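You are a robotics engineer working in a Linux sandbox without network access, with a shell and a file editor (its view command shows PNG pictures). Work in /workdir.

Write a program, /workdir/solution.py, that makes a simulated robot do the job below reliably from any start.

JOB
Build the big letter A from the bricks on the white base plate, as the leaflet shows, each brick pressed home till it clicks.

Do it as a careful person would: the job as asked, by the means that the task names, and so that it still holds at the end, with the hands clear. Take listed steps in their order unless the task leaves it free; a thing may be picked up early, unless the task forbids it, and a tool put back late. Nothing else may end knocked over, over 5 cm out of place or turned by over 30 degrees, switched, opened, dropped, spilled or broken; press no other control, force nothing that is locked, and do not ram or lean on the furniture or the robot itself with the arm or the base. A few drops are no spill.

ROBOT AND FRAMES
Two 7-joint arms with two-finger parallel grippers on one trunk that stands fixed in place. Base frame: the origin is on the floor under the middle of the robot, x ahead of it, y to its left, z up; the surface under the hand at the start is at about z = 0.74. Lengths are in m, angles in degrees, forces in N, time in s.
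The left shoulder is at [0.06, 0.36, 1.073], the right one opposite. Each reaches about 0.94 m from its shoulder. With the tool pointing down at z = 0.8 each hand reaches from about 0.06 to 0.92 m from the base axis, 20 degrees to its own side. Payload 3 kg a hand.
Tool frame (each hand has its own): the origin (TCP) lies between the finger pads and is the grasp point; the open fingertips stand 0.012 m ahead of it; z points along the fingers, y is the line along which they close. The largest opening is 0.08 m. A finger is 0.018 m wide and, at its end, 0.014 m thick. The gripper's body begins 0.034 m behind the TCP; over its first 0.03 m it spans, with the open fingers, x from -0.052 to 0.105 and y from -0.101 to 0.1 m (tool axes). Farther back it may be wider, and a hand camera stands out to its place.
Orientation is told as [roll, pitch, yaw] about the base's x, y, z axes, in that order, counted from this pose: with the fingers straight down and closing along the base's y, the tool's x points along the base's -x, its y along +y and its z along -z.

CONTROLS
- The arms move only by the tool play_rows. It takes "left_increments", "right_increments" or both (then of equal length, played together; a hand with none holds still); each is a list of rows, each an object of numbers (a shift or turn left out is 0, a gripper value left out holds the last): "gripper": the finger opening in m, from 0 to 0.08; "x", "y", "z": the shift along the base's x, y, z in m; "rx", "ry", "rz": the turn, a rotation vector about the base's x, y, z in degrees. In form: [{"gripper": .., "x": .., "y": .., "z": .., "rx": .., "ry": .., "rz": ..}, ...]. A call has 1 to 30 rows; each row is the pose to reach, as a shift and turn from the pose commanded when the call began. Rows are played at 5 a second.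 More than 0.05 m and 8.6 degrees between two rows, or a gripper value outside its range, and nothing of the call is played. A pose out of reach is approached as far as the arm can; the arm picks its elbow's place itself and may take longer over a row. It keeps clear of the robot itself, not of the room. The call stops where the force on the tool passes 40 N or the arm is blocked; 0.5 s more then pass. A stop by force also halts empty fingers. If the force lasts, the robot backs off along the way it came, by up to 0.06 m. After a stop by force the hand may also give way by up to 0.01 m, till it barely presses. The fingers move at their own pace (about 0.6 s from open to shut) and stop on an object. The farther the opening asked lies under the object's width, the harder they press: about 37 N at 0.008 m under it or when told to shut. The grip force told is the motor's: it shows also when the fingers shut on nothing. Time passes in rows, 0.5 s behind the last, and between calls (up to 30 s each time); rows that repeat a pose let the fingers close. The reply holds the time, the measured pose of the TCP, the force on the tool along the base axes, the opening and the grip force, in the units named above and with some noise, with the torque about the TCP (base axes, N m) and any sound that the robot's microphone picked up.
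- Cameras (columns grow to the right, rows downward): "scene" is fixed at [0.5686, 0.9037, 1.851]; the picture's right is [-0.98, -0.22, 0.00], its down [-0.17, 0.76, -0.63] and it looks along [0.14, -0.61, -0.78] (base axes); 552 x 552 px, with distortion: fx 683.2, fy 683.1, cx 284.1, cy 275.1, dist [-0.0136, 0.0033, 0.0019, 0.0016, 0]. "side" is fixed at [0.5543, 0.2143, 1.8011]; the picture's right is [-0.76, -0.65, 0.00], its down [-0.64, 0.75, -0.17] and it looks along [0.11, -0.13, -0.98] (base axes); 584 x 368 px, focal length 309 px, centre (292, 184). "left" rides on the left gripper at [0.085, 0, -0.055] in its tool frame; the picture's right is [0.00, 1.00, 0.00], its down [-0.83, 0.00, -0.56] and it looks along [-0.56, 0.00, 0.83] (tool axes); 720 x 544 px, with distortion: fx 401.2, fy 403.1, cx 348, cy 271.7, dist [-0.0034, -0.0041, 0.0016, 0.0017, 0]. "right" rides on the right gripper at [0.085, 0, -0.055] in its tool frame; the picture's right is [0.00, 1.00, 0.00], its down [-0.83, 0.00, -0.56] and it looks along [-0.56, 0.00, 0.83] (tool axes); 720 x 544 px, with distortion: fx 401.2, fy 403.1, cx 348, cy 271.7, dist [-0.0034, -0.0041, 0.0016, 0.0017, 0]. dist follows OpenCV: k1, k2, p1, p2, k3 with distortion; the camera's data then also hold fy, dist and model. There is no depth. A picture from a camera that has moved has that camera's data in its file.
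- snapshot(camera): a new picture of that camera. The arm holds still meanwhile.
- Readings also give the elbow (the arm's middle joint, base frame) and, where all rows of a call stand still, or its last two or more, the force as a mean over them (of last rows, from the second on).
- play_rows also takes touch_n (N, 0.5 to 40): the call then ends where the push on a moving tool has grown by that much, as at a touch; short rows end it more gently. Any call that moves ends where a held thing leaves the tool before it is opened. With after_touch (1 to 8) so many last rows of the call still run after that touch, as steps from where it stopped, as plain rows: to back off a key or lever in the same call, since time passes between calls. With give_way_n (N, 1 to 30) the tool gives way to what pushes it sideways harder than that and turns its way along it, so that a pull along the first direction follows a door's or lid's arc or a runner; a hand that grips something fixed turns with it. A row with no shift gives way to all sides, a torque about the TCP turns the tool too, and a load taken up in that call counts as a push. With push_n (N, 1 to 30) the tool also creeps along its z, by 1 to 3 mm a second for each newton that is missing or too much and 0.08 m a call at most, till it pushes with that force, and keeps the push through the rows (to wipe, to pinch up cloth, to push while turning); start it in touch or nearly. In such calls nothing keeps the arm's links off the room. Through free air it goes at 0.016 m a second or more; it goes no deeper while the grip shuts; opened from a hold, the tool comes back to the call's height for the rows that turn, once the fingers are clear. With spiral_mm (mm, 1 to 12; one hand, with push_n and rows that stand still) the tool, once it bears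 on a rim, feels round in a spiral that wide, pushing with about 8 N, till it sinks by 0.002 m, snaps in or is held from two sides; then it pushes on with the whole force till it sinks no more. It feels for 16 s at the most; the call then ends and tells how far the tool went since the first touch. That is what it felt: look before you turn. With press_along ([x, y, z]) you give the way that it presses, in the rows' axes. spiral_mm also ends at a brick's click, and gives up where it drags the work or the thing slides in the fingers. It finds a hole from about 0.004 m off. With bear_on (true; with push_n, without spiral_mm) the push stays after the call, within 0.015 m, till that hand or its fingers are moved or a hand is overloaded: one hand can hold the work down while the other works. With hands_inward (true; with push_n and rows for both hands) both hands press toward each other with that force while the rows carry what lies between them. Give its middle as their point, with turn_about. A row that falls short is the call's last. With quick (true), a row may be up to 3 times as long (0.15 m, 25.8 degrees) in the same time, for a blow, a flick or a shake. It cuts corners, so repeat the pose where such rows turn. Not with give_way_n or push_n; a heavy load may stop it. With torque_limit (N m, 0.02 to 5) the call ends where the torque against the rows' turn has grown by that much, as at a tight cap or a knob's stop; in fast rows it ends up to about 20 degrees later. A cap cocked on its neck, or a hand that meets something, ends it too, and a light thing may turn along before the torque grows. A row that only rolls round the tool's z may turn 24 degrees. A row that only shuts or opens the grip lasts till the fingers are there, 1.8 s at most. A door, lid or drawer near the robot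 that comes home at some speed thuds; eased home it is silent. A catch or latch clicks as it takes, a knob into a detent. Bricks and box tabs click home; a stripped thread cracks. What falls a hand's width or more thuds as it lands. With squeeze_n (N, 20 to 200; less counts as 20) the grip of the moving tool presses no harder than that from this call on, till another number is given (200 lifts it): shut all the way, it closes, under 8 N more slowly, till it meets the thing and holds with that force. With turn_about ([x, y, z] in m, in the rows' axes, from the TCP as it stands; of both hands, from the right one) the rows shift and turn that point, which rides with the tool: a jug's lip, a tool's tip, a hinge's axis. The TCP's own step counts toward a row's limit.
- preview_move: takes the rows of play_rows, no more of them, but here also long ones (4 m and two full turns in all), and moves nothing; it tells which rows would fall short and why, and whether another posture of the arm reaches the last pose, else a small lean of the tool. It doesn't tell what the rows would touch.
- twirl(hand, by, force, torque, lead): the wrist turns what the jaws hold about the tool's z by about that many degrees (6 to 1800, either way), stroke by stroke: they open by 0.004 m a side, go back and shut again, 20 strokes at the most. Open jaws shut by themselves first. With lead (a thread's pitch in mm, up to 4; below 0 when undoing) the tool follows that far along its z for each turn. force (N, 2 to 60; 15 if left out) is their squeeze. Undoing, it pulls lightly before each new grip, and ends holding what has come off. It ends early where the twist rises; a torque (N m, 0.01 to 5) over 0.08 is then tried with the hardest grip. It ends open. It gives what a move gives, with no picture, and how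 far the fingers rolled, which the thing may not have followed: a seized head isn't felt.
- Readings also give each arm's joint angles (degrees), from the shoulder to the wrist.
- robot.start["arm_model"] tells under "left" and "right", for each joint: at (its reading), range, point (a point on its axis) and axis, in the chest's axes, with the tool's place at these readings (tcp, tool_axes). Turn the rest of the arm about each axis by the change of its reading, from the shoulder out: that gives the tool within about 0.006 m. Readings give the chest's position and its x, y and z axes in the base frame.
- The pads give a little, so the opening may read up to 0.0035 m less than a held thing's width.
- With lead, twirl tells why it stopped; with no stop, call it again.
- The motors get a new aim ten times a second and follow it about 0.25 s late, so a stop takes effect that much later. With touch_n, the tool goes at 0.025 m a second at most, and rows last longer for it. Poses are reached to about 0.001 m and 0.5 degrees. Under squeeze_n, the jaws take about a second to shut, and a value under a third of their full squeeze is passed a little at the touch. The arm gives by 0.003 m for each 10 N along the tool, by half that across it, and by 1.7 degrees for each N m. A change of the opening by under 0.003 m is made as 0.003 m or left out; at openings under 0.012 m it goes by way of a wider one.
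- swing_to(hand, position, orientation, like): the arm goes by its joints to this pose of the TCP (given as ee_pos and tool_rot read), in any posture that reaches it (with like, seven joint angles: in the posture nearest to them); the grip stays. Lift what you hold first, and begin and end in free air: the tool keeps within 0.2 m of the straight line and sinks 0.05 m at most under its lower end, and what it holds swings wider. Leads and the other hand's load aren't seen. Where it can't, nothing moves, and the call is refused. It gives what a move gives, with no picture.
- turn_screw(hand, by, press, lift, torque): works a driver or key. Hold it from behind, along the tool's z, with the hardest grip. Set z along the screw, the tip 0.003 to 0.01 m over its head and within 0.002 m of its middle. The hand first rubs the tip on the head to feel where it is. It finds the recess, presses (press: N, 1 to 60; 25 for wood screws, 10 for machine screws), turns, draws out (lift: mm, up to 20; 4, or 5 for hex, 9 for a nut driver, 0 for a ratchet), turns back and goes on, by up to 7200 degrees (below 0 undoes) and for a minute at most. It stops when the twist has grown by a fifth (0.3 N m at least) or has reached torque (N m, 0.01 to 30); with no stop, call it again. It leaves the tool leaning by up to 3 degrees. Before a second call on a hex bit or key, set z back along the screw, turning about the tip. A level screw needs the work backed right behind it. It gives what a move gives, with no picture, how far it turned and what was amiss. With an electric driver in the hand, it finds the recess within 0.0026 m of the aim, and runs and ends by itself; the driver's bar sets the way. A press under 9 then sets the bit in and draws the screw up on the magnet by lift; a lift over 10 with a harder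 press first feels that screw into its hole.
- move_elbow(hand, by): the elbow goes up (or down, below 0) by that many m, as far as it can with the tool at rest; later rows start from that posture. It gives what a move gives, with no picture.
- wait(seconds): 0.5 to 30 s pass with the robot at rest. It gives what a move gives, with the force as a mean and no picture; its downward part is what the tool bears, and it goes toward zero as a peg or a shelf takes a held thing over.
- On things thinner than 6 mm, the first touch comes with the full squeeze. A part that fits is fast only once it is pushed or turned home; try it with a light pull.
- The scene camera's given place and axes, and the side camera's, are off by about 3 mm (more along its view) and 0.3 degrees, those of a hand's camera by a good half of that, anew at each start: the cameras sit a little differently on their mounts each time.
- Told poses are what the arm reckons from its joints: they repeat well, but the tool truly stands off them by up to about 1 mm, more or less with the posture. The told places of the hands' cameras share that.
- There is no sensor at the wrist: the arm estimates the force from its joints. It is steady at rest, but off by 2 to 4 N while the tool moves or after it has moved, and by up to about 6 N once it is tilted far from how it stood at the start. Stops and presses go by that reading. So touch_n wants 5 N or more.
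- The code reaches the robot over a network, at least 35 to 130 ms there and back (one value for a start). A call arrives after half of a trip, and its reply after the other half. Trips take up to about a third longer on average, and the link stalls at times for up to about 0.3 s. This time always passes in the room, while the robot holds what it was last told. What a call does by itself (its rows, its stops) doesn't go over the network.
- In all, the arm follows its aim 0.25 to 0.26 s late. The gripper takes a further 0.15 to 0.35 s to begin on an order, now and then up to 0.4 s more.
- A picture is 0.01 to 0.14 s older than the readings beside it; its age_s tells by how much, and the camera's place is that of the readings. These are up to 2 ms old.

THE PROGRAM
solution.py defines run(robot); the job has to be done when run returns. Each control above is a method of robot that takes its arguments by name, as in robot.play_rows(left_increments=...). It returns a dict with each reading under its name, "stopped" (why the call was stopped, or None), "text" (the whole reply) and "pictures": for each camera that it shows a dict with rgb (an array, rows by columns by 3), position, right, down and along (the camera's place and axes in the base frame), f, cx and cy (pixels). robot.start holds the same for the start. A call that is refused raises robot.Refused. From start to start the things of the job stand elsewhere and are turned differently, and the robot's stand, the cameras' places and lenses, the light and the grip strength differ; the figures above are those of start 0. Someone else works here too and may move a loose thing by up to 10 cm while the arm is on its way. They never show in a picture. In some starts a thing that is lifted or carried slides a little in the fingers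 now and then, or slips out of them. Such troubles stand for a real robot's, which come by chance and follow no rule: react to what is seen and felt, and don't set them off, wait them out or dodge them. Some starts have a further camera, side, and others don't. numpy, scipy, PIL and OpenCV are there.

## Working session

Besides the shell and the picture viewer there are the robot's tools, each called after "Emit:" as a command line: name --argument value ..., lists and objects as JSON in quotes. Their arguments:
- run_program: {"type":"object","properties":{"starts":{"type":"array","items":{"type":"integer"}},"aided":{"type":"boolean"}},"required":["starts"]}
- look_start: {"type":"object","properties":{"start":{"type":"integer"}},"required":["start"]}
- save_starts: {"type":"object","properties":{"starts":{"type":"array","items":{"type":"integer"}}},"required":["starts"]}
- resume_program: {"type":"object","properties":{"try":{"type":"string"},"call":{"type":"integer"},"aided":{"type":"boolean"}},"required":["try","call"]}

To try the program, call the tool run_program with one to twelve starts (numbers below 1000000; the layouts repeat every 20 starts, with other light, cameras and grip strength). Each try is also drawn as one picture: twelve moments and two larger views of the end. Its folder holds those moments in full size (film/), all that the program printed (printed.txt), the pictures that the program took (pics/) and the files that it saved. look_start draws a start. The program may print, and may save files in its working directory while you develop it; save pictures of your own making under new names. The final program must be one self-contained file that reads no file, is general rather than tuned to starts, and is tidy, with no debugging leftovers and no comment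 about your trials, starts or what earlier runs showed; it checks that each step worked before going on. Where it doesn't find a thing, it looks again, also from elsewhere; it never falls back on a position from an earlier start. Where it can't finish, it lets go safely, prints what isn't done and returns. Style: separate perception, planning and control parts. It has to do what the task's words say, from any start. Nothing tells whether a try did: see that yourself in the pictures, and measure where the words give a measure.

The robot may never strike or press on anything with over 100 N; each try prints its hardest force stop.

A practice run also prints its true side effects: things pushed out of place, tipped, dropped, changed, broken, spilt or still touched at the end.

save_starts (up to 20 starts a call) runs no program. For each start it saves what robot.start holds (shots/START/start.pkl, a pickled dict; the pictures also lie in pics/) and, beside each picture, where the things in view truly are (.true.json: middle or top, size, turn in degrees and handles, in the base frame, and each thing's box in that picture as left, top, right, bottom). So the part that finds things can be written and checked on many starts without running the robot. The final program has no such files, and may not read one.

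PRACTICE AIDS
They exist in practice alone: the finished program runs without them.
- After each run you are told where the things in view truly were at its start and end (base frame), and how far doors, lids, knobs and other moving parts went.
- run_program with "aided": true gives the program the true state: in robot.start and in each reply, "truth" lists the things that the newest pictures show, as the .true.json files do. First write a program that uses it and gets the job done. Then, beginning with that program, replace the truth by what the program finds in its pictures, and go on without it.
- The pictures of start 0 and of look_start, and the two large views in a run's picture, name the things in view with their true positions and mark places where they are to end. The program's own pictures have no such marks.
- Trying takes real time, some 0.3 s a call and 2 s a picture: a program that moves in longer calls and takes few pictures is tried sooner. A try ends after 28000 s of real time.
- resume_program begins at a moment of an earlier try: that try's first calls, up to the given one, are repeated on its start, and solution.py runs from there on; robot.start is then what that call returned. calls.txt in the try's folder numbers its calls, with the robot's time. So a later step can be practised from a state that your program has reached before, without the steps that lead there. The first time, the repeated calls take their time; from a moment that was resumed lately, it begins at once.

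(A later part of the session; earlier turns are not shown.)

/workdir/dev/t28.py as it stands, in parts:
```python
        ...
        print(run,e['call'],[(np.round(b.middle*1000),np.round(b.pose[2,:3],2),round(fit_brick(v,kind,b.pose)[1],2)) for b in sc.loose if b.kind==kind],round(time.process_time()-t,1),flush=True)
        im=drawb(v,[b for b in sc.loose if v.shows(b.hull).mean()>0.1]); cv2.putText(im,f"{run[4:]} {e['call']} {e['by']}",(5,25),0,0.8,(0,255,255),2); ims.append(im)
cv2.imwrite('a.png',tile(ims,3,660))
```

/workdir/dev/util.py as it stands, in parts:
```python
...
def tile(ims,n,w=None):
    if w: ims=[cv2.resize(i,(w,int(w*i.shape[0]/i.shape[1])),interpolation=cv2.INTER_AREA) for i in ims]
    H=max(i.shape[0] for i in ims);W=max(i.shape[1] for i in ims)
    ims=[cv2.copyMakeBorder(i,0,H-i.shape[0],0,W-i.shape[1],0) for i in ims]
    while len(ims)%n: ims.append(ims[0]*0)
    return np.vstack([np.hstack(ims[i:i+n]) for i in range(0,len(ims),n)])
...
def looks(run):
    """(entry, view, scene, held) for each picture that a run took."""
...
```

Emit:
run_program --starts '[92,93,94,95,96,97,98,99,100,110]'

```text
start 92: the program ran to its end; ended at 547 s after 467 calls; force stops 0; side effects: none; picture: runs/033_start92/film.png
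truly, at the start (base frame, m): white base plate middle [0.57, 0.054, 0.745], turned -83.0 degrees; blue two-by-three brick middle [0.504, -0.269, 0.757], turned -28.0 degrees; blue two-by-three brick middle [0.434, -0.189, 0.757], turned -77.0 degrees; orange two-by-three brick middle [0.549, -0.359, 0.757], turned -45.0 degrees; orange two-by-three brick middle [0.465, 0.429, 0.757], turned -101.0 degrees; red two-by-three brick middle [0.442, -0.27, 0.757], turned -85.0 degrees; red two-by-three brick middle [0.517, -0.18, 0.757], turned -77.0 degrees; green two-by-three brick middle [0.528, 0.256, 0.757], turned -91.0 degrees; green two-by-three brick middle [0.455, 0.348, 0.757], turned -92.0 degrees; yellow two-by-ten brick middle [0.625, 0.359, 0.757], turned -97.0 degrees; blue two-by-three brick middle [0.511, 0.345, 0.757], turned -179.0 degrees; blue two-by-three brick middle [0.548, 0.419, 0.757], turned -95.0 degrees; orange two-by-three brick middle [0.618, -0.334, 0.757], turned -90.0 degrees; orange two-by-three brick middle [0.451, -0.352, 0.757], turned -83.0 degrees; pink two-by-six brick middle [0.604, -0.204, 0.757], turned -87.0 degrees; pink two-by-two sloped brick middle [0.445, 0.266, 0.757], turned -92.0 degrees
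truly, at the end (base frame, m): white base plate middle [0.567, 0.05, 0.745], turned -84.0 degrees; blue two-by-three brick middle [0.574, -0.022, 0.758], turned 96.0 degrees; blue two-by-three brick middle [0.563, 0.09, 0.854], turned -84.0 degrees; orange two-by-three brick middle [0.563, 0.09, 0.873], turned 96.0 degrees; orange two-by-three brick middle [0.574, -0.022, 0.777], turned -84.0 degrees; red two-by-three brick middle [0.561, 0.106, 0.796], turned -84.0 degrees; red two-by-three brick middle [0.573, -0.006, 0.796], turned -84.0 degrees; green two-by-three brick middle [0.573, -0.006, 0.816], turned -84.0 degrees; green two-by-three brick middle [0.561, 0.106, 0.816], turned -84.0 degrees; yellow two-by-ten brick middle [0.567, 0.05, 0.835], turned -84.0 degrees; blue two-by-three brick middle [0.571, 0.01, 0.854], turned 96.0 degrees; blue two-by-three brick middle [0.559, 0.121, 0.758], turned -84.0 degrees; orange two-by-three brick middle [0.571, 0.01, 0.873], turned -84.0 degrees; orange two-by-three brick middle [0.559, 0.121, 0.777], turned -84.0 degrees; pink two-by-six brick middle [0.567, 0.05, 0.893], turned -84.0 degrees; pink two-by-two sloped brick middle [0.569, 0.034, 0.912], turned -84.0 degrees
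The letter A is built.

start 93: the program ran to its end; ended at 526 s after 461 calls; force stops 0; side effects: none; picture: runs/033_start93/film.png
truly, at the start (base frame, m): white base plate middle [0.495, -0.063, 0.745], turned 153.0 degrees; blue two-by-three brick middle [0.501, -0.39, 0.757], turned -146.0 degrees; blue two-by-three brick middle [0.391, -0.296, 0.757], turned -76.0 degrees; orange two-by-three brick middle [0.527, -0.457, 0.757], turned 111.0 degrees; orange two-by-three brick middle [0.407, 0.314, 0.757], turned -103.0 degrees; red two-by-three brick middle [0.402, -0.377, 0.757], turned -84.0 degrees; red two-by-three brick middle [0.475, -0.285, 0.757], turned -76.0 degrees; green two-by-three brick middle [0.465, 0.139, 0.757], turned -93.0 degrees; green two-by-three brick middle [0.394, 0.233, 0.757], turned -94.0 degrees; yellow two-by-ten brick middle [0.565, 0.239, 0.757], turned -99.0 degrees; blue two-by-three brick middle [0.455, 0.222, 0.757], turned 36.0 degrees; blue two-by-three brick middle [0.49, 0.301, 0.757], turned -96.0 degrees; orange two-by-three brick middle [0.579, -0.437, 0.757], turned -89.0 degrees; orange two-by-three brick middle [0.412, -0.459, 0.757], turned -82.0 degrees; pink two-by-six brick middle [0.562, -0.308, 0.757], turned -86.0 degrees; pink two-by-two sloped brick middle [0.382, 0.152, 0.757], turned -94.0 degrees
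truly, at the end (base frame, m): white base plate middle [0.499, -0.068, 0.745], turned 153.0 degrees; blue two-by-three brick middle [0.564, -0.1, 0.758], turned 153.0 degrees; blue two-by-three brick middle [0.435, -0.035, 0.758], turned -27.0 degrees; orange two-by-three brick middle [0.463, -0.05, 0.873], turned 153.0 degrees; orange two-by-three brick middle [0.435, -0.035, 0.777], turned -27.0 degrees; red two-by-three brick middle [0.549, -0.093, 0.796], turned -27.0 degrees; red two-by-three brick middle [0.449, -0.042, 0.797], turned -27.0 degrees; green two-by-three brick middle [0.549, -0.093, 0.816], turned -27.0 degrees; green two-by-three brick middle [0.449, -0.043, 0.816], turned -27.0 degrees; yellow two-by-ten brick middle [0.499, -0.068, 0.835], turned -27.0 degrees; blue two-by-three brick middle [0.535, -0.086, 0.854], turned -27.0 degrees; blue two-by-three brick middle [0.463, -0.05, 0.854], turned -27.0 degrees; orange two-by-three brick middle [0.535, -0.086, 0.873], turned -27.0 degrees; orange two-by-three brick middle [0.563, -0.1, 0.777], turned -27.0 degrees; pink two-by-six brick middle [0.499, -0.068, 0.893], turned -27.0 degrees; pink two-by-two sloped brick middle [0.485, -0.061, 0.912], turned 153.0 degrees
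The letter A is built.

start 94: the program ran to its end; ended at 619 s after 494 calls; force stops 0; side effects: none; picture: runs/033_start94/film.png
truly, at the start (base frame, m): white base plate middle [0.768, 0.067, 0.745], turned 142.0 degrees; blue two-by-three brick middle [0.723, -0.284, 0.757], turned -33.0 degrees; blue two-by-three brick middle [0.596, -0.228, 0.757], turned -65.0 degrees; orange two-by-three brick middle [0.727, -0.358, 0.757], turned -70.0 degrees; orange two-by-three brick middle [0.591, 0.416, 0.757], turned -87.0 degrees; red two-by-three brick middle [0.622, -0.306, 0.757], turned -73.0 degrees; red two-by-three brick middle [0.676, -0.202, 0.757], turned -65.0 degrees; green two-by-three brick middle [0.693, 0.262, 0.757], turned -78.0 degrees; green two-by-three brick middle [0.6, 0.334, 0.757], turned -79.0 degrees; yellow two-by-ten brick middle [0.763, 0.385, 0.757], turned -84.0 degrees; blue two-by-three brick middle [0.665, 0.348, 0.757], turned 53.0 degrees; blue two-by-three brick middle [0.674, 0.425, 0.757], turned -81.0 degrees; orange two-by-three brick middle [0.807, -0.332, 0.757], turned -78.0 degrees; orange two-by-three brick middle [0.647, -0.384, 0.757], turned -71.0 degrees; pink two-by-six brick middle [0.766, -0.208, 0.757], turned -75.0 degrees; pink two-by-two sloped brick middle [0.609, 0.253, 0.757], turned -78.0 degrees
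truly, at the end (base frame, m): white base plate middle [0.735, 0.033, 0.745], turned 144.0 degrees; blue two-by-three brick middle [0.768, 0.009, 0.854], turned -36.0 degrees; blue two-by-three brick middle [0.703, 0.057, 0.854], turned -36.0 degrees; orange two-by-three brick middle [0.703, 0.057, 0.873], turned -36.0 degrees; orange two-by-three brick middle [0.793, -0.01, 0.777], turned -36.0 degrees; red two-by-three brick middle [0.781, 0.0, 0.796], turned -36.0 degrees; red two-by-three brick middle [0.69, 0.066, 0.796], turned -36.0 degrees; green two-by-three brick middle [0.69, 0.066, 0.816], turned -36.0 degrees; green two-by-three brick middle [0.781, 0.0, 0.816], turned -36.0 degrees; yellow two-by-ten brick middle [0.735, 0.033, 0.835], turned -36.0 degrees; blue two-by-three brick middle [0.793, -0.01, 0.758], turned 144.0 degrees; blue two-by-three brick middle [0.677, 0.076, 0.758], turned -36.0 degrees; orange two-by-three brick middle [0.768, 0.009, 0.873], turned -36.0 degrees; orange two-by-three brick middle [0.677, 0.076, 0.777], turned -36.0 degrees; pink two-by-six brick middle [0.735, 0.033, 0.893], turned -36.0 degrees; pink two-by-two sloped brick middle [0.748, 0.024, 0.912], turned -36.0 degrees
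Setback: no way was found to take a yellow 2x10 brick.
The letter A is built.

start 95: the program ran to its end; ended at 566 s after 445 calls; force stops 0; side effects: none; picture: runs/033_start95/film.png
truly, at the start (base frame, m): white base plate middle [0.569, -0.073, 0.745], turned 177.0 degrees; blue two-by-three brick middle [0.58, -0.332, 0.757], turned -70.0 degrees; blue two-by-three brick middle [0.485, -0.231, 0.757], turned -91.0 degrees; orange two-by-three brick middle [0.524, -0.407, 0.757], turned -175.0 degrees; orange two-by-three brick middle [0.44, 0.368, 0.757], turned -96.0 degrees; red two-by-three brick middle [0.474, -0.312, 0.757], turned -99.0 degrees; red two-by-three brick middle [0.568, -0.242, 0.757], turned -91.0 degrees; green two-by-three brick middle [0.518, 0.201, 0.757], turned -87.0 degrees; green two-by-three brick middle [0.437, 0.287, 0.757], turned -87.0 degrees; yellow two-by-ten brick middle [0.606, 0.312, 0.757], turned -93.0 degrees; blue two-by-three brick middle [0.521, 0.283, 0.757], turned -92.0 degrees; blue two-by-three brick middle [0.524, 0.365, 0.757], turned -90.0 degrees; orange two-by-three brick middle [0.629, -0.416, 0.757], turned -104.0 degrees; orange two-by-three brick middle [0.463, -0.393, 0.757], turned -97.0 degrees; pink two-by-six brick middle [0.647, -0.287, 0.757], turned -101.0 degrees; pink two-by-two sloped brick middle [0.434, 0.205, 0.757], turned -87.0 degrees
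truly, at the end (base frame, m): white base plate middle [0.571, -0.072, 0.745], turned 177.0 degrees; blue two-by-three brick middle [0.499, -0.068, 0.758], turned -3.0 degrees; blue two-by-three brick middle [0.643, -0.075, 0.758], turned 177.0 degrees; orange two-by-three brick middle [0.611, -0.074, 0.873], turned 177.0 degrees; orange two-by-three brick middle [0.499, -0.068, 0.777], turned 177.0 degrees; red two-by-three brick middle [0.627, -0.075, 0.797], turned 177.0 degrees; red two-by-three brick middle [0.515, -0.069, 0.796], turned 177.0 degrees; green two-by-three brick middle [0.515, -0.069, 0.816], turned -3.0 degrees; green two-by-three brick middle [0.627, -0.075, 0.816], turned -3.0 degrees; yellow two-by-ten brick middle [0.571, -0.072, 0.835], turned 177.0 degrees; blue two-by-three brick middle [0.611, -0.074, 0.854], turned 177.0 degrees; blue two-by-three brick middle [0.531, -0.07, 0.854], turned 177.0 degrees; orange two-by-three brick middle [0.643, -0.075, 0.777], turned 177.0 degrees; orange two-by-three brick middle [0.531, -0.07, 0.873], turned 177.0 degrees; pink two-by-six brick middle [0.571, -0.072, 0.893], turned 177.0 degrees; pink two-by-two sloped brick middle [0.587, -0.073, 0.912], turned -3.0 degrees
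The letter A is built.

start 96: the program ran to its end; ended at 553 s after 443 calls; force stops 0; side effects: none; picture: runs/033_start96/film.png
truly, at the start (base frame, m): white base plate middle [0.707, -0.098, 0.745], turned 145.0 degrees; blue two-by-three brick middle [0.609, -0.366, 0.757], turned 95.0 degrees; blue two-by-three brick middle [0.537, -0.305, 0.757], turned -77.0 degrees; orange two-by-three brick middle [0.65, -0.441, 0.757], turned 48.0 degrees; orange two-by-three brick middle [0.6, 0.324, 0.757], turned -115.0 degrees; red two-by-three brick middle [0.546, -0.386, 0.757], turned -84.0 degrees; red two-by-three brick middle [0.62, -0.295, 0.757], turned -77.0 degrees; green two-by-three brick middle [0.62, 0.141, 0.757], turned -105.0 degrees; green two-by-three brick middle [0.57, 0.248, 0.757], turned -106.0 degrees; yellow two-by-ten brick middle [0.739, 0.218, 0.757], turned -111.0 degrees; blue two-by-three brick middle [0.649, 0.218, 0.757], turned -111.0 degrees; blue two-by-three brick middle [0.678, 0.294, 0.757], turned -108.0 degrees; orange two-by-three brick middle [0.722, -0.449, 0.757], turned -90.0 degrees; orange two-by-three brick middle [0.555, -0.468, 0.757], turned -83.0 degrees; pink two-by-six brick middle [0.707, -0.32, 0.757], turned -87.0 degrees; pink two-by-two sloped brick middle [0.541, 0.171, 0.757], turned -106.0 degrees
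truly, at the end (base frame, m): white base plate middle [0.706, -0.096, 0.745], turned 145.0 degrees; blue two-by-three brick middle [0.647, -0.055, 0.758], turned 145.0 degrees; blue two-by-three brick middle [0.766, -0.137, 0.758], turned -35.0 degrees; orange two-by-three brick middle [0.766, -0.137, 0.777], turned -35.0 degrees; orange two-by-three brick middle [0.739, -0.119, 0.873], turned -35.0 degrees; red two-by-three brick middle [0.752, -0.128, 0.796], turned -35.0 degrees; red two-by-three brick middle [0.66, -0.064, 0.796], turned -35.0 degrees; green two-by-three brick middle [0.752, -0.128, 0.816], turned -35.0 degrees; green two-by-three brick middle [0.66, -0.064, 0.816], turned -35.0 degrees; yellow two-by-ten brick middle [0.706, -0.096, 0.835], turned -35.0 degrees; blue two-by-three brick middle [0.674, -0.073, 0.854], turned -35.0 degrees; blue two-by-three brick middle [0.739, -0.119, 0.854], turned -35.0 degrees; orange two-by-three brick middle [0.647, -0.055, 0.777], turned -35.0 degrees; orange two-by-three brick middle [0.674, -0.073, 0.873], turned -35.0 degrees; pink two-by-six brick middle [0.706, -0.096, 0.893], turned -35.0 degrees; pink two-by-two sloped brick middle [0.72, -0.105, 0.912], turned -35.0 degrees
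The letter A is built.

start 97: the program ran to its end; ended at 623 s after 512 calls; force stops 0; side effects: none; picture: runs/033_start97/film.png
truly, at the start (base frame, m): white base plate middle [0.591, -0.166, 0.745], turned -157.0 degrees; blue two-by-three brick middle [0.558, -0.427, 0.757], turned -103.0 degrees; blue two-by-three brick middle [0.483, -0.337, 0.757], turned -89.0 degrees; orange two-by-three brick middle [0.549, -0.509, 0.757], turned -94.0 degrees; orange two-by-three brick middle [0.503, 0.244, 0.757], turned -100.0 degrees; red two-by-three brick middle [0.474, -0.418, 0.757], turned -97.0 degrees; red two-by-three brick middle [0.567, -0.346, 0.757], turned -90.0 degrees; green two-by-three brick middle [0.57, 0.072, 0.757], turned -90.0 degrees; green two-by-three brick middle [0.495, 0.163, 0.757], turned -91.0 degrees; yellow two-by-ten brick middle [0.665, 0.177, 0.757], turned -96.0 degrees; blue two-by-three brick middle [0.554, 0.164, 0.757], turned 92.0 degrees; blue two-by-three brick middle [0.586, 0.236, 0.757], turned -93.0 degrees; orange two-by-three brick middle [0.632, -0.518, 0.757], turned -102.0 degrees; orange two-by-three brick middle [0.465, -0.5, 0.757], turned -96.0 degrees; pink two-by-six brick middle [0.647, -0.389, 0.757], turned -99.0 degrees; pink two-by-two sloped brick middle [0.486, 0.081, 0.757], turned -91.0 degrees
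truly, at the end (base frame, m): white base plate middle [0.596, -0.169, 0.745], turned -158.0 degrees; blue two-by-three brick middle [0.53, -0.197, 0.758], turned -158.0 degrees; blue two-by-three brick middle [0.663, -0.142, 0.758], turned -158.0 degrees; orange two-by-three brick middle [0.559, -0.185, 0.873], turned -158.0 degrees; orange two-by-three brick middle [0.633, -0.154, 0.873], turned -158.0 degrees; red two-by-three brick middle [0.648, -0.148, 0.796], turned -158.0 degrees; red two-by-three brick middle [0.544, -0.191, 0.796], turned -158.0 degrees; green two-by-three brick middle [0.544, -0.191, 0.816], turned -158.0 degrees; green two-by-three brick middle [0.648, -0.148, 0.816], turned -158.0 degrees; yellow two-by-ten brick middle [0.596, -0.169, 0.835], turned -158.0 degrees; blue two-by-three brick middle [0.559, -0.185, 0.854], turned 22.0 degrees; blue two-by-three brick middle [0.633, -0.154, 0.854], turned -158.0 degrees; orange two-by-three brick middle [0.53, -0.197, 0.777], turned -158.0 degrees; orange two-by-three brick middle [0.663, -0.142, 0.777], turned -158.0 degrees; pink two-by-six brick middle [0.596, -0.169, 0.893], turned -158.0 degrees; pink two-by-two sloped brick middle [0.611, -0.163, 0.912], turned 23.0 degrees
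The letter A is built.

start 98: the program ran to its end; ended at 557 s after 474 calls; force stops 0; side effects: none; picture: runs/033_start98/film.png
truly, at the start (base frame, m): white base plate middle [0.695, 0.031, 0.745], turned 21.0 degrees; blue two-by-three brick middle [0.611, -0.282, 0.757], turned -98.0 degrees; blue two-by-three brick middle [0.53, -0.197, 0.757], turned -85.0 degrees; orange two-by-three brick middle [0.637, -0.352, 0.757], turned 70.0 degrees; orange two-by-three brick middle [0.561, 0.385, 0.757], turned -86.0 degrees; red two-by-three brick middle [0.527, -0.279, 0.757], turned -93.0 degrees; red two-by-three brick middle [0.614, -0.2, 0.757], turned -85.0 degrees; green two-by-three brick middle [0.666, 0.234, 0.757], turned -77.0 degrees; green two-by-three brick middle [0.572, 0.304, 0.757], turned -78.0 degrees; yellow two-by-ten brick middle [0.734, 0.358, 0.757], turned -83.0 degrees; blue two-by-three brick middle [0.66, 0.297, 0.757], turned 95.0 degrees; blue two-by-three brick middle [0.644, 0.396, 0.757], turned -80.0 degrees; orange two-by-three brick middle [0.692, -0.367, 0.757], turned -98.0 degrees; orange two-by-three brick middle [0.524, -0.361, 0.757], turned -91.0 degrees; pink two-by-six brick middle [0.696, -0.237, 0.757], turned -95.0 degrees; pink two-by-two sloped brick middle [0.583, 0.223, 0.757], turned -77.0 degrees
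truly, at the end (base frame, m): white base plate middle [0.7, 0.034, 0.745], turned 21.0 degrees; blue two-by-three brick middle [0.663, 0.019, 0.854], turned -159.0 degrees; blue two-by-three brick middle [0.737, 0.048, 0.854], turned -159.0 degrees; orange two-by-three brick middle [0.663, 0.019, 0.873], turned 21.0 degrees; orange two-by-three brick middle [0.633, 0.007, 0.777], turned -159.0 degrees; red two-by-three brick middle [0.752, 0.054, 0.797], turned -159.0 degrees; red two-by-three brick middle [0.648, 0.013, 0.796], turned -159.0 degrees; green two-by-three brick middle [0.752, 0.054, 0.816], turned -159.0 degrees; green two-by-three brick middle [0.648, 0.013, 0.816], turned -159.0 degrees; yellow two-by-ten brick middle [0.7, 0.034, 0.835], turned 21.0 degrees; blue two-by-three brick middle [0.633, 0.007, 0.758], turned -159.0 degrees; blue two-by-three brick middle [0.767, 0.06, 0.758], turned 21.0 degrees; orange two-by-three brick middle [0.737, 0.048, 0.873], turned -159.0 degrees; orange two-by-three brick middle [0.767, 0.06, 0.777], turned -159.0 degrees; pink two-by-six brick middle [0.7, 0.034, 0.893], turned -159.0 degrees; pink two-by-two sloped brick middle [0.685, 0.028, 0.912], turned -159.0 degrees
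The letter A is built.

start 99: the program ran to its end; ended at 540 s after 442 calls; force stops 0; side effects: none; picture: runs/033_start99/film.png
truly, at the start (base frame, m): white base plate middle [0.719, -0.007, 0.745], turned 10.0 degrees; blue two-by-three brick middle [0.669, -0.275, 0.757], turned 178.0 degrees; blue two-by-three brick middle [0.607, -0.176, 0.757], turned -92.0 degrees; orange two-by-three brick middle [0.635, -0.347, 0.757], turned 5.0 degrees; orange two-by-three brick middle [0.592, 0.405, 0.757], turned -99.0 degrees; red two-by-three brick middle [0.594, -0.257, 0.757], turned -100.0 degrees; red two-by-three brick middle [0.69, -0.189, 0.757], turned -93.0 degrees; green two-by-three brick middle [0.662, 0.234, 0.757], turned -89.0 degrees; green two-by-three brick middle [0.585, 0.323, 0.757], turned -90.0 degrees; yellow two-by-ten brick middle [0.755, 0.341, 0.757], turned -95.0 degrees; blue two-by-three brick middle [0.653, 0.322, 0.757], turned -12.0 degrees; blue two-by-three brick middle [0.676, 0.398, 0.757], turned -93.0 degrees; orange two-by-three brick middle [0.746, -0.365, 0.757], turned -105.0 degrees; orange two-by-three brick middle [0.581, -0.338, 0.757], turned -98.0 degrees; pink two-by-six brick middle [0.767, -0.236, 0.757], turned -102.0 degrees; pink two-by-two sloped brick middle [0.578, 0.242, 0.757], turned -90.0 degrees
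truly, at the end (base frame, m): white base plate middle [0.717, -0.014, 0.745], turned 9.0 degrees; blue two-by-three brick middle [0.788, -0.002, 0.758], turned -171.0 degrees; blue two-by-three brick middle [0.646, -0.025, 0.758], turned -171.0 degrees; orange two-by-three brick middle [0.646, -0.025, 0.777], turned 9.0 degrees; orange two-by-three brick middle [0.677, -0.02, 0.873], turned -171.0 degrees; red two-by-three brick middle [0.772, -0.005, 0.796], turned -171.0 degrees; red two-by-three brick middle [0.661, -0.022, 0.796], turned -171.0 degrees; green two-by-three brick middle [0.772, -0.005, 0.816], turned -171.0 degrees; green two-by-three brick middle [0.661, -0.022, 0.816], turned -171.0 degrees; yellow two-by-ten brick middle [0.717, -0.014, 0.835], turned -171.0 degrees; blue two-by-three brick middle [0.677, -0.02, 0.854], turned 9.0 degrees; blue two-by-three brick middle [0.756, -0.007, 0.854], turned 9.0 degrees; orange two-by-three brick middle [0.756, -0.007, 0.873], turned -171.0 degrees; orange two-by-three brick middle [0.788, -0.002, 0.777], turned -171.0 degrees; pink two-by-six brick middle [0.717, -0.014, 0.893], turned -171.0 degrees; pink two-by-two sloped brick middle [0.701, -0.016, 0.912], turned -171.0 degrees
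The letter A is built.

start 100: the program ran to its end; ended at 569 s after 468 calls; force stops 1, the hardest at 40 N; side effects: none; picture: runs/033_start100/film.png
truly, at the start (base frame, m): white base plate middle [0.741, 0.083, 0.745], turned 36.0 degrees; blue two-by-three brick middle [0.707, -0.214, 0.757], turned -108.0 degrees; blue two-by-three brick middle [0.641, -0.117, 0.757], turned -95.0 degrees; orange two-by-three brick middle [0.709, -0.314, 0.757], turned -117.0 degrees; orange two-by-three brick middle [0.582, 0.445, 0.757], turned -90.0 degrees; red two-by-three brick middle [0.625, -0.197, 0.757], turned -103.0 degrees; red two-by-three brick middle [0.724, -0.134, 0.757], turned -95.0 degrees; green two-by-three brick middle [0.676, 0.287, 0.757], turned -81.0 degrees; green two-by-three brick middle [0.587, 0.363, 0.757], turned -82.0 degrees; yellow two-by-ten brick middle [0.753, 0.406, 0.757], turned -87.0 degrees; blue two-by-three brick middle [0.671, 0.369, 0.757], turned -86.0 degrees; blue two-by-three brick middle [0.666, 0.451, 0.757], turned -84.0 degrees; orange two-by-three brick middle [0.773, -0.311, 0.757], turned -108.0 degrees; orange two-by-three brick middle [0.608, -0.277, 0.757], turned -101.0 degrees; pink two-by-six brick middle [0.799, -0.184, 0.757], turned -105.0 degrees; pink two-by-two sloped brick middle [0.592, 0.282, 0.757], turned -81.0 degrees
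truly, at the end (base frame, m): white base plate middle [0.743, 0.087, 0.745], turned 36.0 degrees; blue two-by-three brick middle [0.711, 0.064, 0.854], turned -144.0 degrees; blue two-by-three brick middle [0.776, 0.111, 0.854], turned -144.0 degrees; orange two-by-three brick middle [0.776, 0.111, 0.873], turned -144.0 degrees; orange two-by-three brick middle [0.685, 0.045, 0.777], turned -144.0 degrees; red two-by-three brick middle [0.698, 0.055, 0.796], turned -144.0 degrees; red two-by-three brick middle [0.789, 0.12, 0.796], turned -144.0 degrees; green two-by-three brick middle [0.789, 0.12, 0.816], turned 36.0 degrees; green two-by-three brick middle [0.698, 0.055, 0.816], turned -144.0 degrees; yellow two-by-ten brick middle [0.743, 0.087, 0.835], turned -144.0 degrees; blue two-by-three brick middle [0.685, 0.045, 0.758], turned -144.0 degrees; blue two-by-three brick middle [0.802, 0.129, 0.758], turned -144.0 degrees; orange two-by-three brick middle [0.711, 0.064, 0.873], turned -144.0 degrees; orange two-by-three brick middle [0.802, 0.129, 0.777], turned -144.0 degrees; pink two-by-six brick middle [0.743, 0.087, 0.892], turned -144.0 degrees; pink two-by-two sloped brick middle [0.73, 0.078, 0.912], turned -144.0 degrees
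Setback: no way was found to take a red 2x3 brick.
The letter A is built.

start 110: the program ran to its end; ended at 510 s after 451 calls; force stops 0; side effects: none; picture: runs/033_start110/film.png
truly, at the start (base frame, m): white base plate middle [0.536, 0.05, 0.745], turned 156.0 degrees; blue two-by-three brick middle [0.553, -0.242, 0.757], turned 1.0 degrees; blue two-by-three brick middle [0.46, -0.179, 0.757], turned -86.0 degrees; orange two-by-three brick middle [0.524, -0.357, 0.757], turned -23.0 degrees; orange two-by-three brick middle [0.461, 0.429, 0.757], turned -98.0 degrees; red two-by-three brick middle [0.455, -0.261, 0.757], turned -94.0 degrees; red two-by-three brick middle [0.544, -0.184, 0.757], turned -87.0 degrees; green two-by-three brick middle [0.531, 0.259, 0.757], turned -89.0 degrees; green two-by-three brick middle [0.454, 0.348, 0.757], turned -90.0 degrees; yellow two-by-ten brick middle [0.624, 0.366, 0.757], turned -95.0 degrees; blue two-by-three brick middle [0.565, 0.338, 0.757], turned -136.0 degrees; blue two-by-three brick middle [0.545, 0.423, 0.757], turned -92.0 degrees; orange two-by-three brick middle [0.618, -0.352, 0.757], turned -99.0 degrees; orange two-by-three brick middle [0.451, -0.343, 0.757], turned -92.0 degrees; pink two-by-six brick middle [0.626, -0.222, 0.757], turned -96.0 degrees; pink two-by-two sloped brick middle [0.448, 0.266, 0.757], turned -89.0 degrees
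truly, at the end (base frame, m): white base plate middle [0.534, 0.049, 0.745], turned 156.0 degrees; blue two-by-three brick middle [0.57, 0.033, 0.854], turned 156.0 degrees; blue two-by-three brick middle [0.497, 0.065, 0.854], turned -24.0 degrees; orange two-by-three brick middle [0.497, 0.065, 0.873], turned -24.0 degrees; orange two-by-three brick middle [0.6, 0.021, 0.777], turned -24.0 degrees; red two-by-three brick middle [0.482, 0.072, 0.796], turned -24.0 degrees; red two-by-three brick middle [0.585, 0.027, 0.796], turned -24.0 degrees; green two-by-three brick middle [0.482, 0.072, 0.816], turned -24.0 degrees; green two-by-three brick middle [0.585, 0.027, 0.816], turned -24.0 degrees; yellow two-by-ten brick middle [0.534, 0.049, 0.835], turned -24.0 degrees; blue two-by-three brick middle [0.6, 0.021, 0.758], turned 156.0 degrees; blue two-by-three brick middle [0.468, 0.078, 0.758], turned -24.0 degrees; orange two-by-three brick middle [0.57, 0.033, 0.873], turned -24.0 degrees; orange two-by-three brick middle [0.468, 0.078, 0.777], turned -24.0 degrees; pink two-by-six brick middle [0.534, 0.049, 0.893], turned -23.0 degrees; pink two-by-two sloped brick middle [0.548, 0.043, 0.912], turned -23.0 degrees
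The letter A is built.
```

```bash
cd /workdir; grep -B14 -A12 "SETBACK" runs/033_start94/notes.txt | grep -v "^    " | cut -c1-190; echo; grep "find_build\|follow" runs/033_start94/notes.txt | awk '{gsub(/[\[\]]/," "); if ($(NF-2)^2+$(NF-1)^2>9 || $3=="None") print}' ; echo; grep -B10 -A8 "SETBACK" runs/033_start100/notes.txt | grep -v "^    " | cut -c1-190; python dev/t33.py '033*'; grep -h "STOP\|short\|NOT" runs/033_*/notes.txt | cut -c1-170
```

```text
[228]     heard click in ['play', 'press', 'set_on']
[229]     set_on (0, 0) height 0.2 squeeze 37.2
[232]     follow 0.92 1222 [0.6 0.5 0.2]
[232]     search yellow 2x10 ['search_anew', 'approach']
[235]     view left [0.5  0.27 1.08] for ['survey', 'search', 'search_anew'] missing ['yellow2x10']
[235]     find_build 0.94 310 [0.2 0.5 0.9]
[238]     swung from [36.8, -23.5, -67.2, 130.6, -24.8, 61.5, 18.8]
[241]     view right [ 0.5  -0.27  1.08] for ['survey', 'search', 'search_anew'] missing ['yellow2x10']
[241]     find_build 0.99 291 [-0.8 -4.1  0.3]
[244]     view left [0.62 0.2  1.08] for ['survey', 'search', 'search_anew'] missing ['yellow2x10']
[244]     find_build 0.86 650 [ 1.3  3.6 -0.3]
[244]     found [(array([0.764, 0.385, 0.756]), array([-0.  ,  0.01,  1.  ]))]
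[244] SETBACK no way was found to take a yellow 2x10 brick
[253] yellow 2x10 brick: left BUILD cost 0.6 open 0.056 hold [ 0.  0. 18.] from [0.764 0.385 0.763] tilt 0 to [0.769 0.067 0.842] tilt 0
[259]     follow 0.86 373 [-0.7 -0.2 -0.5]
[266]     set_on (0, 0) height 3.2 squeeze 37.1
[269]     MISSED/FREE
[271]     follow None None None
[274]     view left [0.7  0.07 1.04] for ['survey', 'find_plate', 'hover'] missing ['yellow2x10']
[274]     find_build None None None
[277]     view left [0.7  0.15 1.04] for ['survey', 'find_plate', 'hover'] missing ['yellow2x10']

 3      find_build 0.95 295 False
 6      find_build 0.99 321  -0.7 -3.5 -0.8 
 16      find_build None None None
 19      find_build None None None
 31      find_build 0.92 731   1.9  2.9 -1.3 
 41      find_build 1.0 149  -1.4 -3.4 -0.1 
 47      find_build 0.93 835   1.8  3.3 -0.1 
 241      find_build 0.99 291  -0.8 -4.1  0.3 
 244      find_build 0.86 650   1.3  3.6 -0.3 
 271      follow None None None
 274      find_build None None None
 277      find_build 0.91 449  -32.6 -29.9  -0.9 

[156]     heard click in ['play', 'press', 'set_on']
[157]     set_on (0, 0) height 0.2 squeeze 38.0
[160]     follow 0.96 1222 [ 0.4 -0.1  0.1]
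[162]     swung from [25.7, -16.5, -57.8, 131.3, -16.3, 58.8, 12.3]
[166]     search red 2x3 ['search_anew', 'approach']
[170]     view right [ 0.66 -0.09  1.04] for ['survey', 'search', 'search_anew'] missing ['red2x3']
[170]     find_build 0.89 914 [-0.2 -1.2 -0.7]
[170]     found [(array([ 0.724, -0.135,  0.755]), array([0.01, 0.02, 1.  ]))]
[170] SETBACK no way was found to take a red 2x3 brick
[179] red 2x3 brick: left BUILD cost 13.0 open 0.054 hold [ 0.  5. 21.] from [ 0.72  -0.132  0.766] tilt 28 to [0.784 0.12  0.805] tilt 28
[185]     follow 0.87 855 [-0.6  3.  -0.6]
[190]     heard click in ['play', 'press', 'set_on']
[191]     set_on (0, 0) height -0.0 squeeze 37.8
[194]     follow 0.92 1047 [-0.5  0.7 -0.1]
('2x10', False, False, 'C') 9
('2x10', False, False, 'M') 6
('2x10', True, True, '') 1
('2x3', False, False, 'C') 1
('2x3', False, False, 'M') 6
('2x3', False, True, 'C') 3
('2x3', True, True, '') 116
('2x6', False, False, 'C') 4
('2x6', False, True, 'C') 1
('2x6', True, True, '') 5
('sloped 2x2', False, False, 'M') 1
('sloped 2x2', True, True, '') 20
033_start100 157 2x3 True 2 0.2 38.0 12.0 ['SB']
033_start110 277 2x3 False 3 0.3 26.8 21.6 ['C', 'click', '-0.0']
033_start92 217 2x10 False 1 4.1 38.2 31.9 ['M']
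033_start92 227 2x10 False 1 4.6 38.1 32.2 ['M']
033_start92 237 2x10 False 1 4.3 38.1 32.3 ['M']
033_start92 247 2x10 False 1 4.9 37.8 35.8 ['M']
033_start93 53 2x3 False 2 4.0 29.6 23.8 ['M']
033_start93 65 2x3 False 3 4.0 30.5 25.9 ['M']
033_start93 172 2x3 False 3 3.8 30.3 24.6 ['M']
033_start94 229 2x3 True 2 0.2 37.2 21.6 ['SB']
033_start94 266 2x10 False 3 3.2 37.1 33.2 ['M']
033_start95 215 2x10 False 1 5.6 27.0 23.4 ['M']
033_start95 273 2x3 False 3 0.8 28.5 22.6 ['C', 'click', '0.5']
033_start96 104 2x3 False 3 3.8 43.9 34.9 ['M']
033_start97 151 2x3 False 3 4.3 25.0 20.3 ['M']
033_start97 230 2x3 False 1 3.8 24.8 19.4 ['M']
033_start97 470 sloped 2x2 False 2 4.6 25.5 19.8 ['M']
033_start99 313 2x3 False 2 0.6 24.5 19.1 ['C', 'click', '0.4']
[273]     STOP ['play', 'press', 'press_on_top'] stopped in row 11 (left hand): the force on the tool passed its limit at 40 N (the readings are from
[43]     left hand would fall short: row 15 (row 15: the arm is stretched; short by 0.017 m and 1.0 degrees; no clear posture reaches the last pose from here; it does wit
[44]     right hand would fall short: row 15 (row 15: the arm is stretched; short by 0.017 m and 1.0 degrees; no clear posture reaches the last pose from here; it does wi
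[302]     NEWEST NOT SHOWN
```

```bash
cd /workdir/dev && export OMP_NUM_THREADS=1 OPENBLAS_NUM_THREADS=1 && python t34.py '033*' | awk '{print}' ; awk '/^\[253\]/{f=1} /^\[31[0-9]\]/{exit} f' ../runs/033_start94/notes.txt | cut -c1-170; python - <<'EOF'
from util import *
ims=[]
for e in looks('033_start94'):
    if 258<e['call']<285:
        im=cv2.imread(e['file']); cv2.putText(im,f"{e['call']} {e['by']}",(5,30),0,1,(0,255,255),2); ims.append(im)
cv2.imwrite('a.png',tile(ims[:9],3,640))
EOF
```

```text
033 100 264 2x10 [317.    12.13   1.11   5.87] CAUGHT 3.1 6.2
033 110 228 2x10 [275.     7.36   1.26   3.97] CAUGHT 4.0 6.3
033 110 278 2x3 [919.    15.29   1.1    5.88] CAUGHT 0.3 6.3
033 110 380 2x6 [641.    11.65   0.81   3.82] CAUGHT 0.5 7.0
033 92 218 2x10 [318.     5.42  11.96   5.78] MISSED/FREE 4.1 7.8
033 92 228 2x10 [313.     8.51   9.96   5.42] MISSED/FREE 4.6 7.1
033 92 238 2x10 [318.     5.8   14.94   5.44] MISSED/FREE 4.3 7.4
033 92 248 2x10 [262.     4.49  12.43   5.72] MISSED/FREE 4.9 7.7
033 92 258 2x10 [280.    11.72   2.23   5.45] CAUGHT 3.2 6.4
033 93 54 2x3 [756.     4.48  20.6   18.49] MISSED/FREE 4.0 6.8
033 93 66 2x3 [755.     3.26  22.23  18.79] MISSED/FREE 4.0 6.9
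033 93 173 2x3 [797.     3.43  22.82  10.78] MISSED/FREE 3.8 6.9
033 93 253 2x10 [235.    12.57   2.18   4.58] CAUGHT 3.1 6.3
033 94 267 2x10 [240.    10.76  11.24   4.85] MISSED/FREE 3.2 6.6
033 94 288 2x10 [173.    10.53   2.37   5.34] CAUGHT 2.9 6.7
033 95 216 2x10 [344.     6.34  12.81   5.53] MISSED/FREE 5.6 7.3
033 95 226 2x10 [365.     7.69   0.88   4.45] CAUGHT 3.5 5.8
033 95 274 2x3 [913.    16.15   1.16   6.72] CAUGHT 0.8 6.5
033 96 105 2x3 [825.     3.32  17.44  16.51] MISSED/FREE 3.8 8.0
033 96 366 2x6 [612.    12.08   1.05   5.77] CAUGHT 3.2 7.8
033 97 152 2x3 [617.     4.51  20.98  11.32] MISSED/FREE 4.3 6.8
033 97 231 2x3 [784.     9.08  23.29  10.62] MISSED/FREE 3.8 7.8
033 97 266 2x10 [309.    11.67   0.95   6.3 ] CAUGHT 3.8 6.6
033 97 424 2x6 [533.    16.33   1.34   5.02] CAUGHT 3.5 6.2
033 97 471 sloped 2x2 [881.     5.67  14.8    4.06] MISSED/FREE 4.6 7.2
033 98 245 2x10 [239.     6.86   1.34   4.74] CAUGHT 3.3 7.1
033 98 362 2x3 [276.    22.78   1.32  23.94] CAUGHT 2.6 6.0
033 98 395 2x6 [669.    13.55   0.89   3.99] CAUGHT 3.5 6.1
033 99 221 2x10 [252.    12.51   1.26   5.4 ] CAUGHT 4.0 6.4
033 99 314 2x3 [662.    22.34   0.93   8.24] CAUGHT 0.6 6.8
033 99 371 2x6 [669.    13.06   1.25   3.76] CAUGHT 3.0 6.4
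[253] yellow 2x10 brick: left BUILD cost 0.6 open 0.056 hold [ 0.  0. 18.] from [0.764 0.385 0.763] tilt 0 to [0.769 0.067 0.842] tilt 0
[259]     follow 0.86 373 [-0.7 -0.2 -0.5]
    set_on   [ 0.2 -0.   0.1] [-1.8  1.7 26.3] 
    set_on   [ 0.2 -0.  -0. ] [-2.5  1.  28.3] 
    set_on   [ 0.2 -0.  -0.1] [-4.2  2.1 33.2] 
    set_on   [ 0.1  0.1 -0.1] [-0.1  0.   0.6] 
[266]     set_on (0, 0) height 3.2 squeeze 37.1
[269]     MISSED/FREE
[271]     follow None None None
[274]     view left [0.7  0.07 1.04] for ['survey', 'find_plate', 'hover'] missing ['yellow2x10']
[274]     find_build None None None
[277]     view left [0.7  0.15 1.04] for ['survey', 'find_plate', 'hover'] missing ['yellow2x10']
[277]     find_build 0.91 449 [-32.6 -29.9  -0.9]
[280]     follow 0.77 352 [-0.7 -0.4  0.3]
    set_on   [ 0.4 -0.6 -0.1] [-3.2  0.8 29.7] 
    set_on   [ 0.4 -0.6 -0.2] [-4.6  1.1 29.6] 
    set_on   [ 0.4 -0.7 -0.4] [-4.6  1.6 32.5] 
    set_on   [ 0.4 -0.8 -0.4] [-0.2 -1.   0.9] 
[287]     set_on (0, 0) height 2.9 squeeze 36.9
[291]     CAUGHT
    press_on [ 0.  -0.1 -0.1] [ 0.3  0.9 19.7] 
    press_on [ 0.5 -0.4 -2. ] [ 2.4  0.1 23.3] 
    press_on [ 0.4 -0.5 -2.1] [-2.7  2.6 34.8] 
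    press_on [ 0.2 -0.5 -2. ] [2.2 0.  0. ] 
[301]     top height 0.9
    press_on [-0.5  0.4 -2.7] [-2.6  1.1 17.8] 
    press_on [-0.6  0.4 -3. ] [-5.   3.4 28.7] 
    press_on [-0.6  0.4 -3. ] [-6.2  2.8 35.2] 
    press_on [-0.6  0.4 -3. ] [-0.7  2.   2.1] 
[308]     top height 0.5
```

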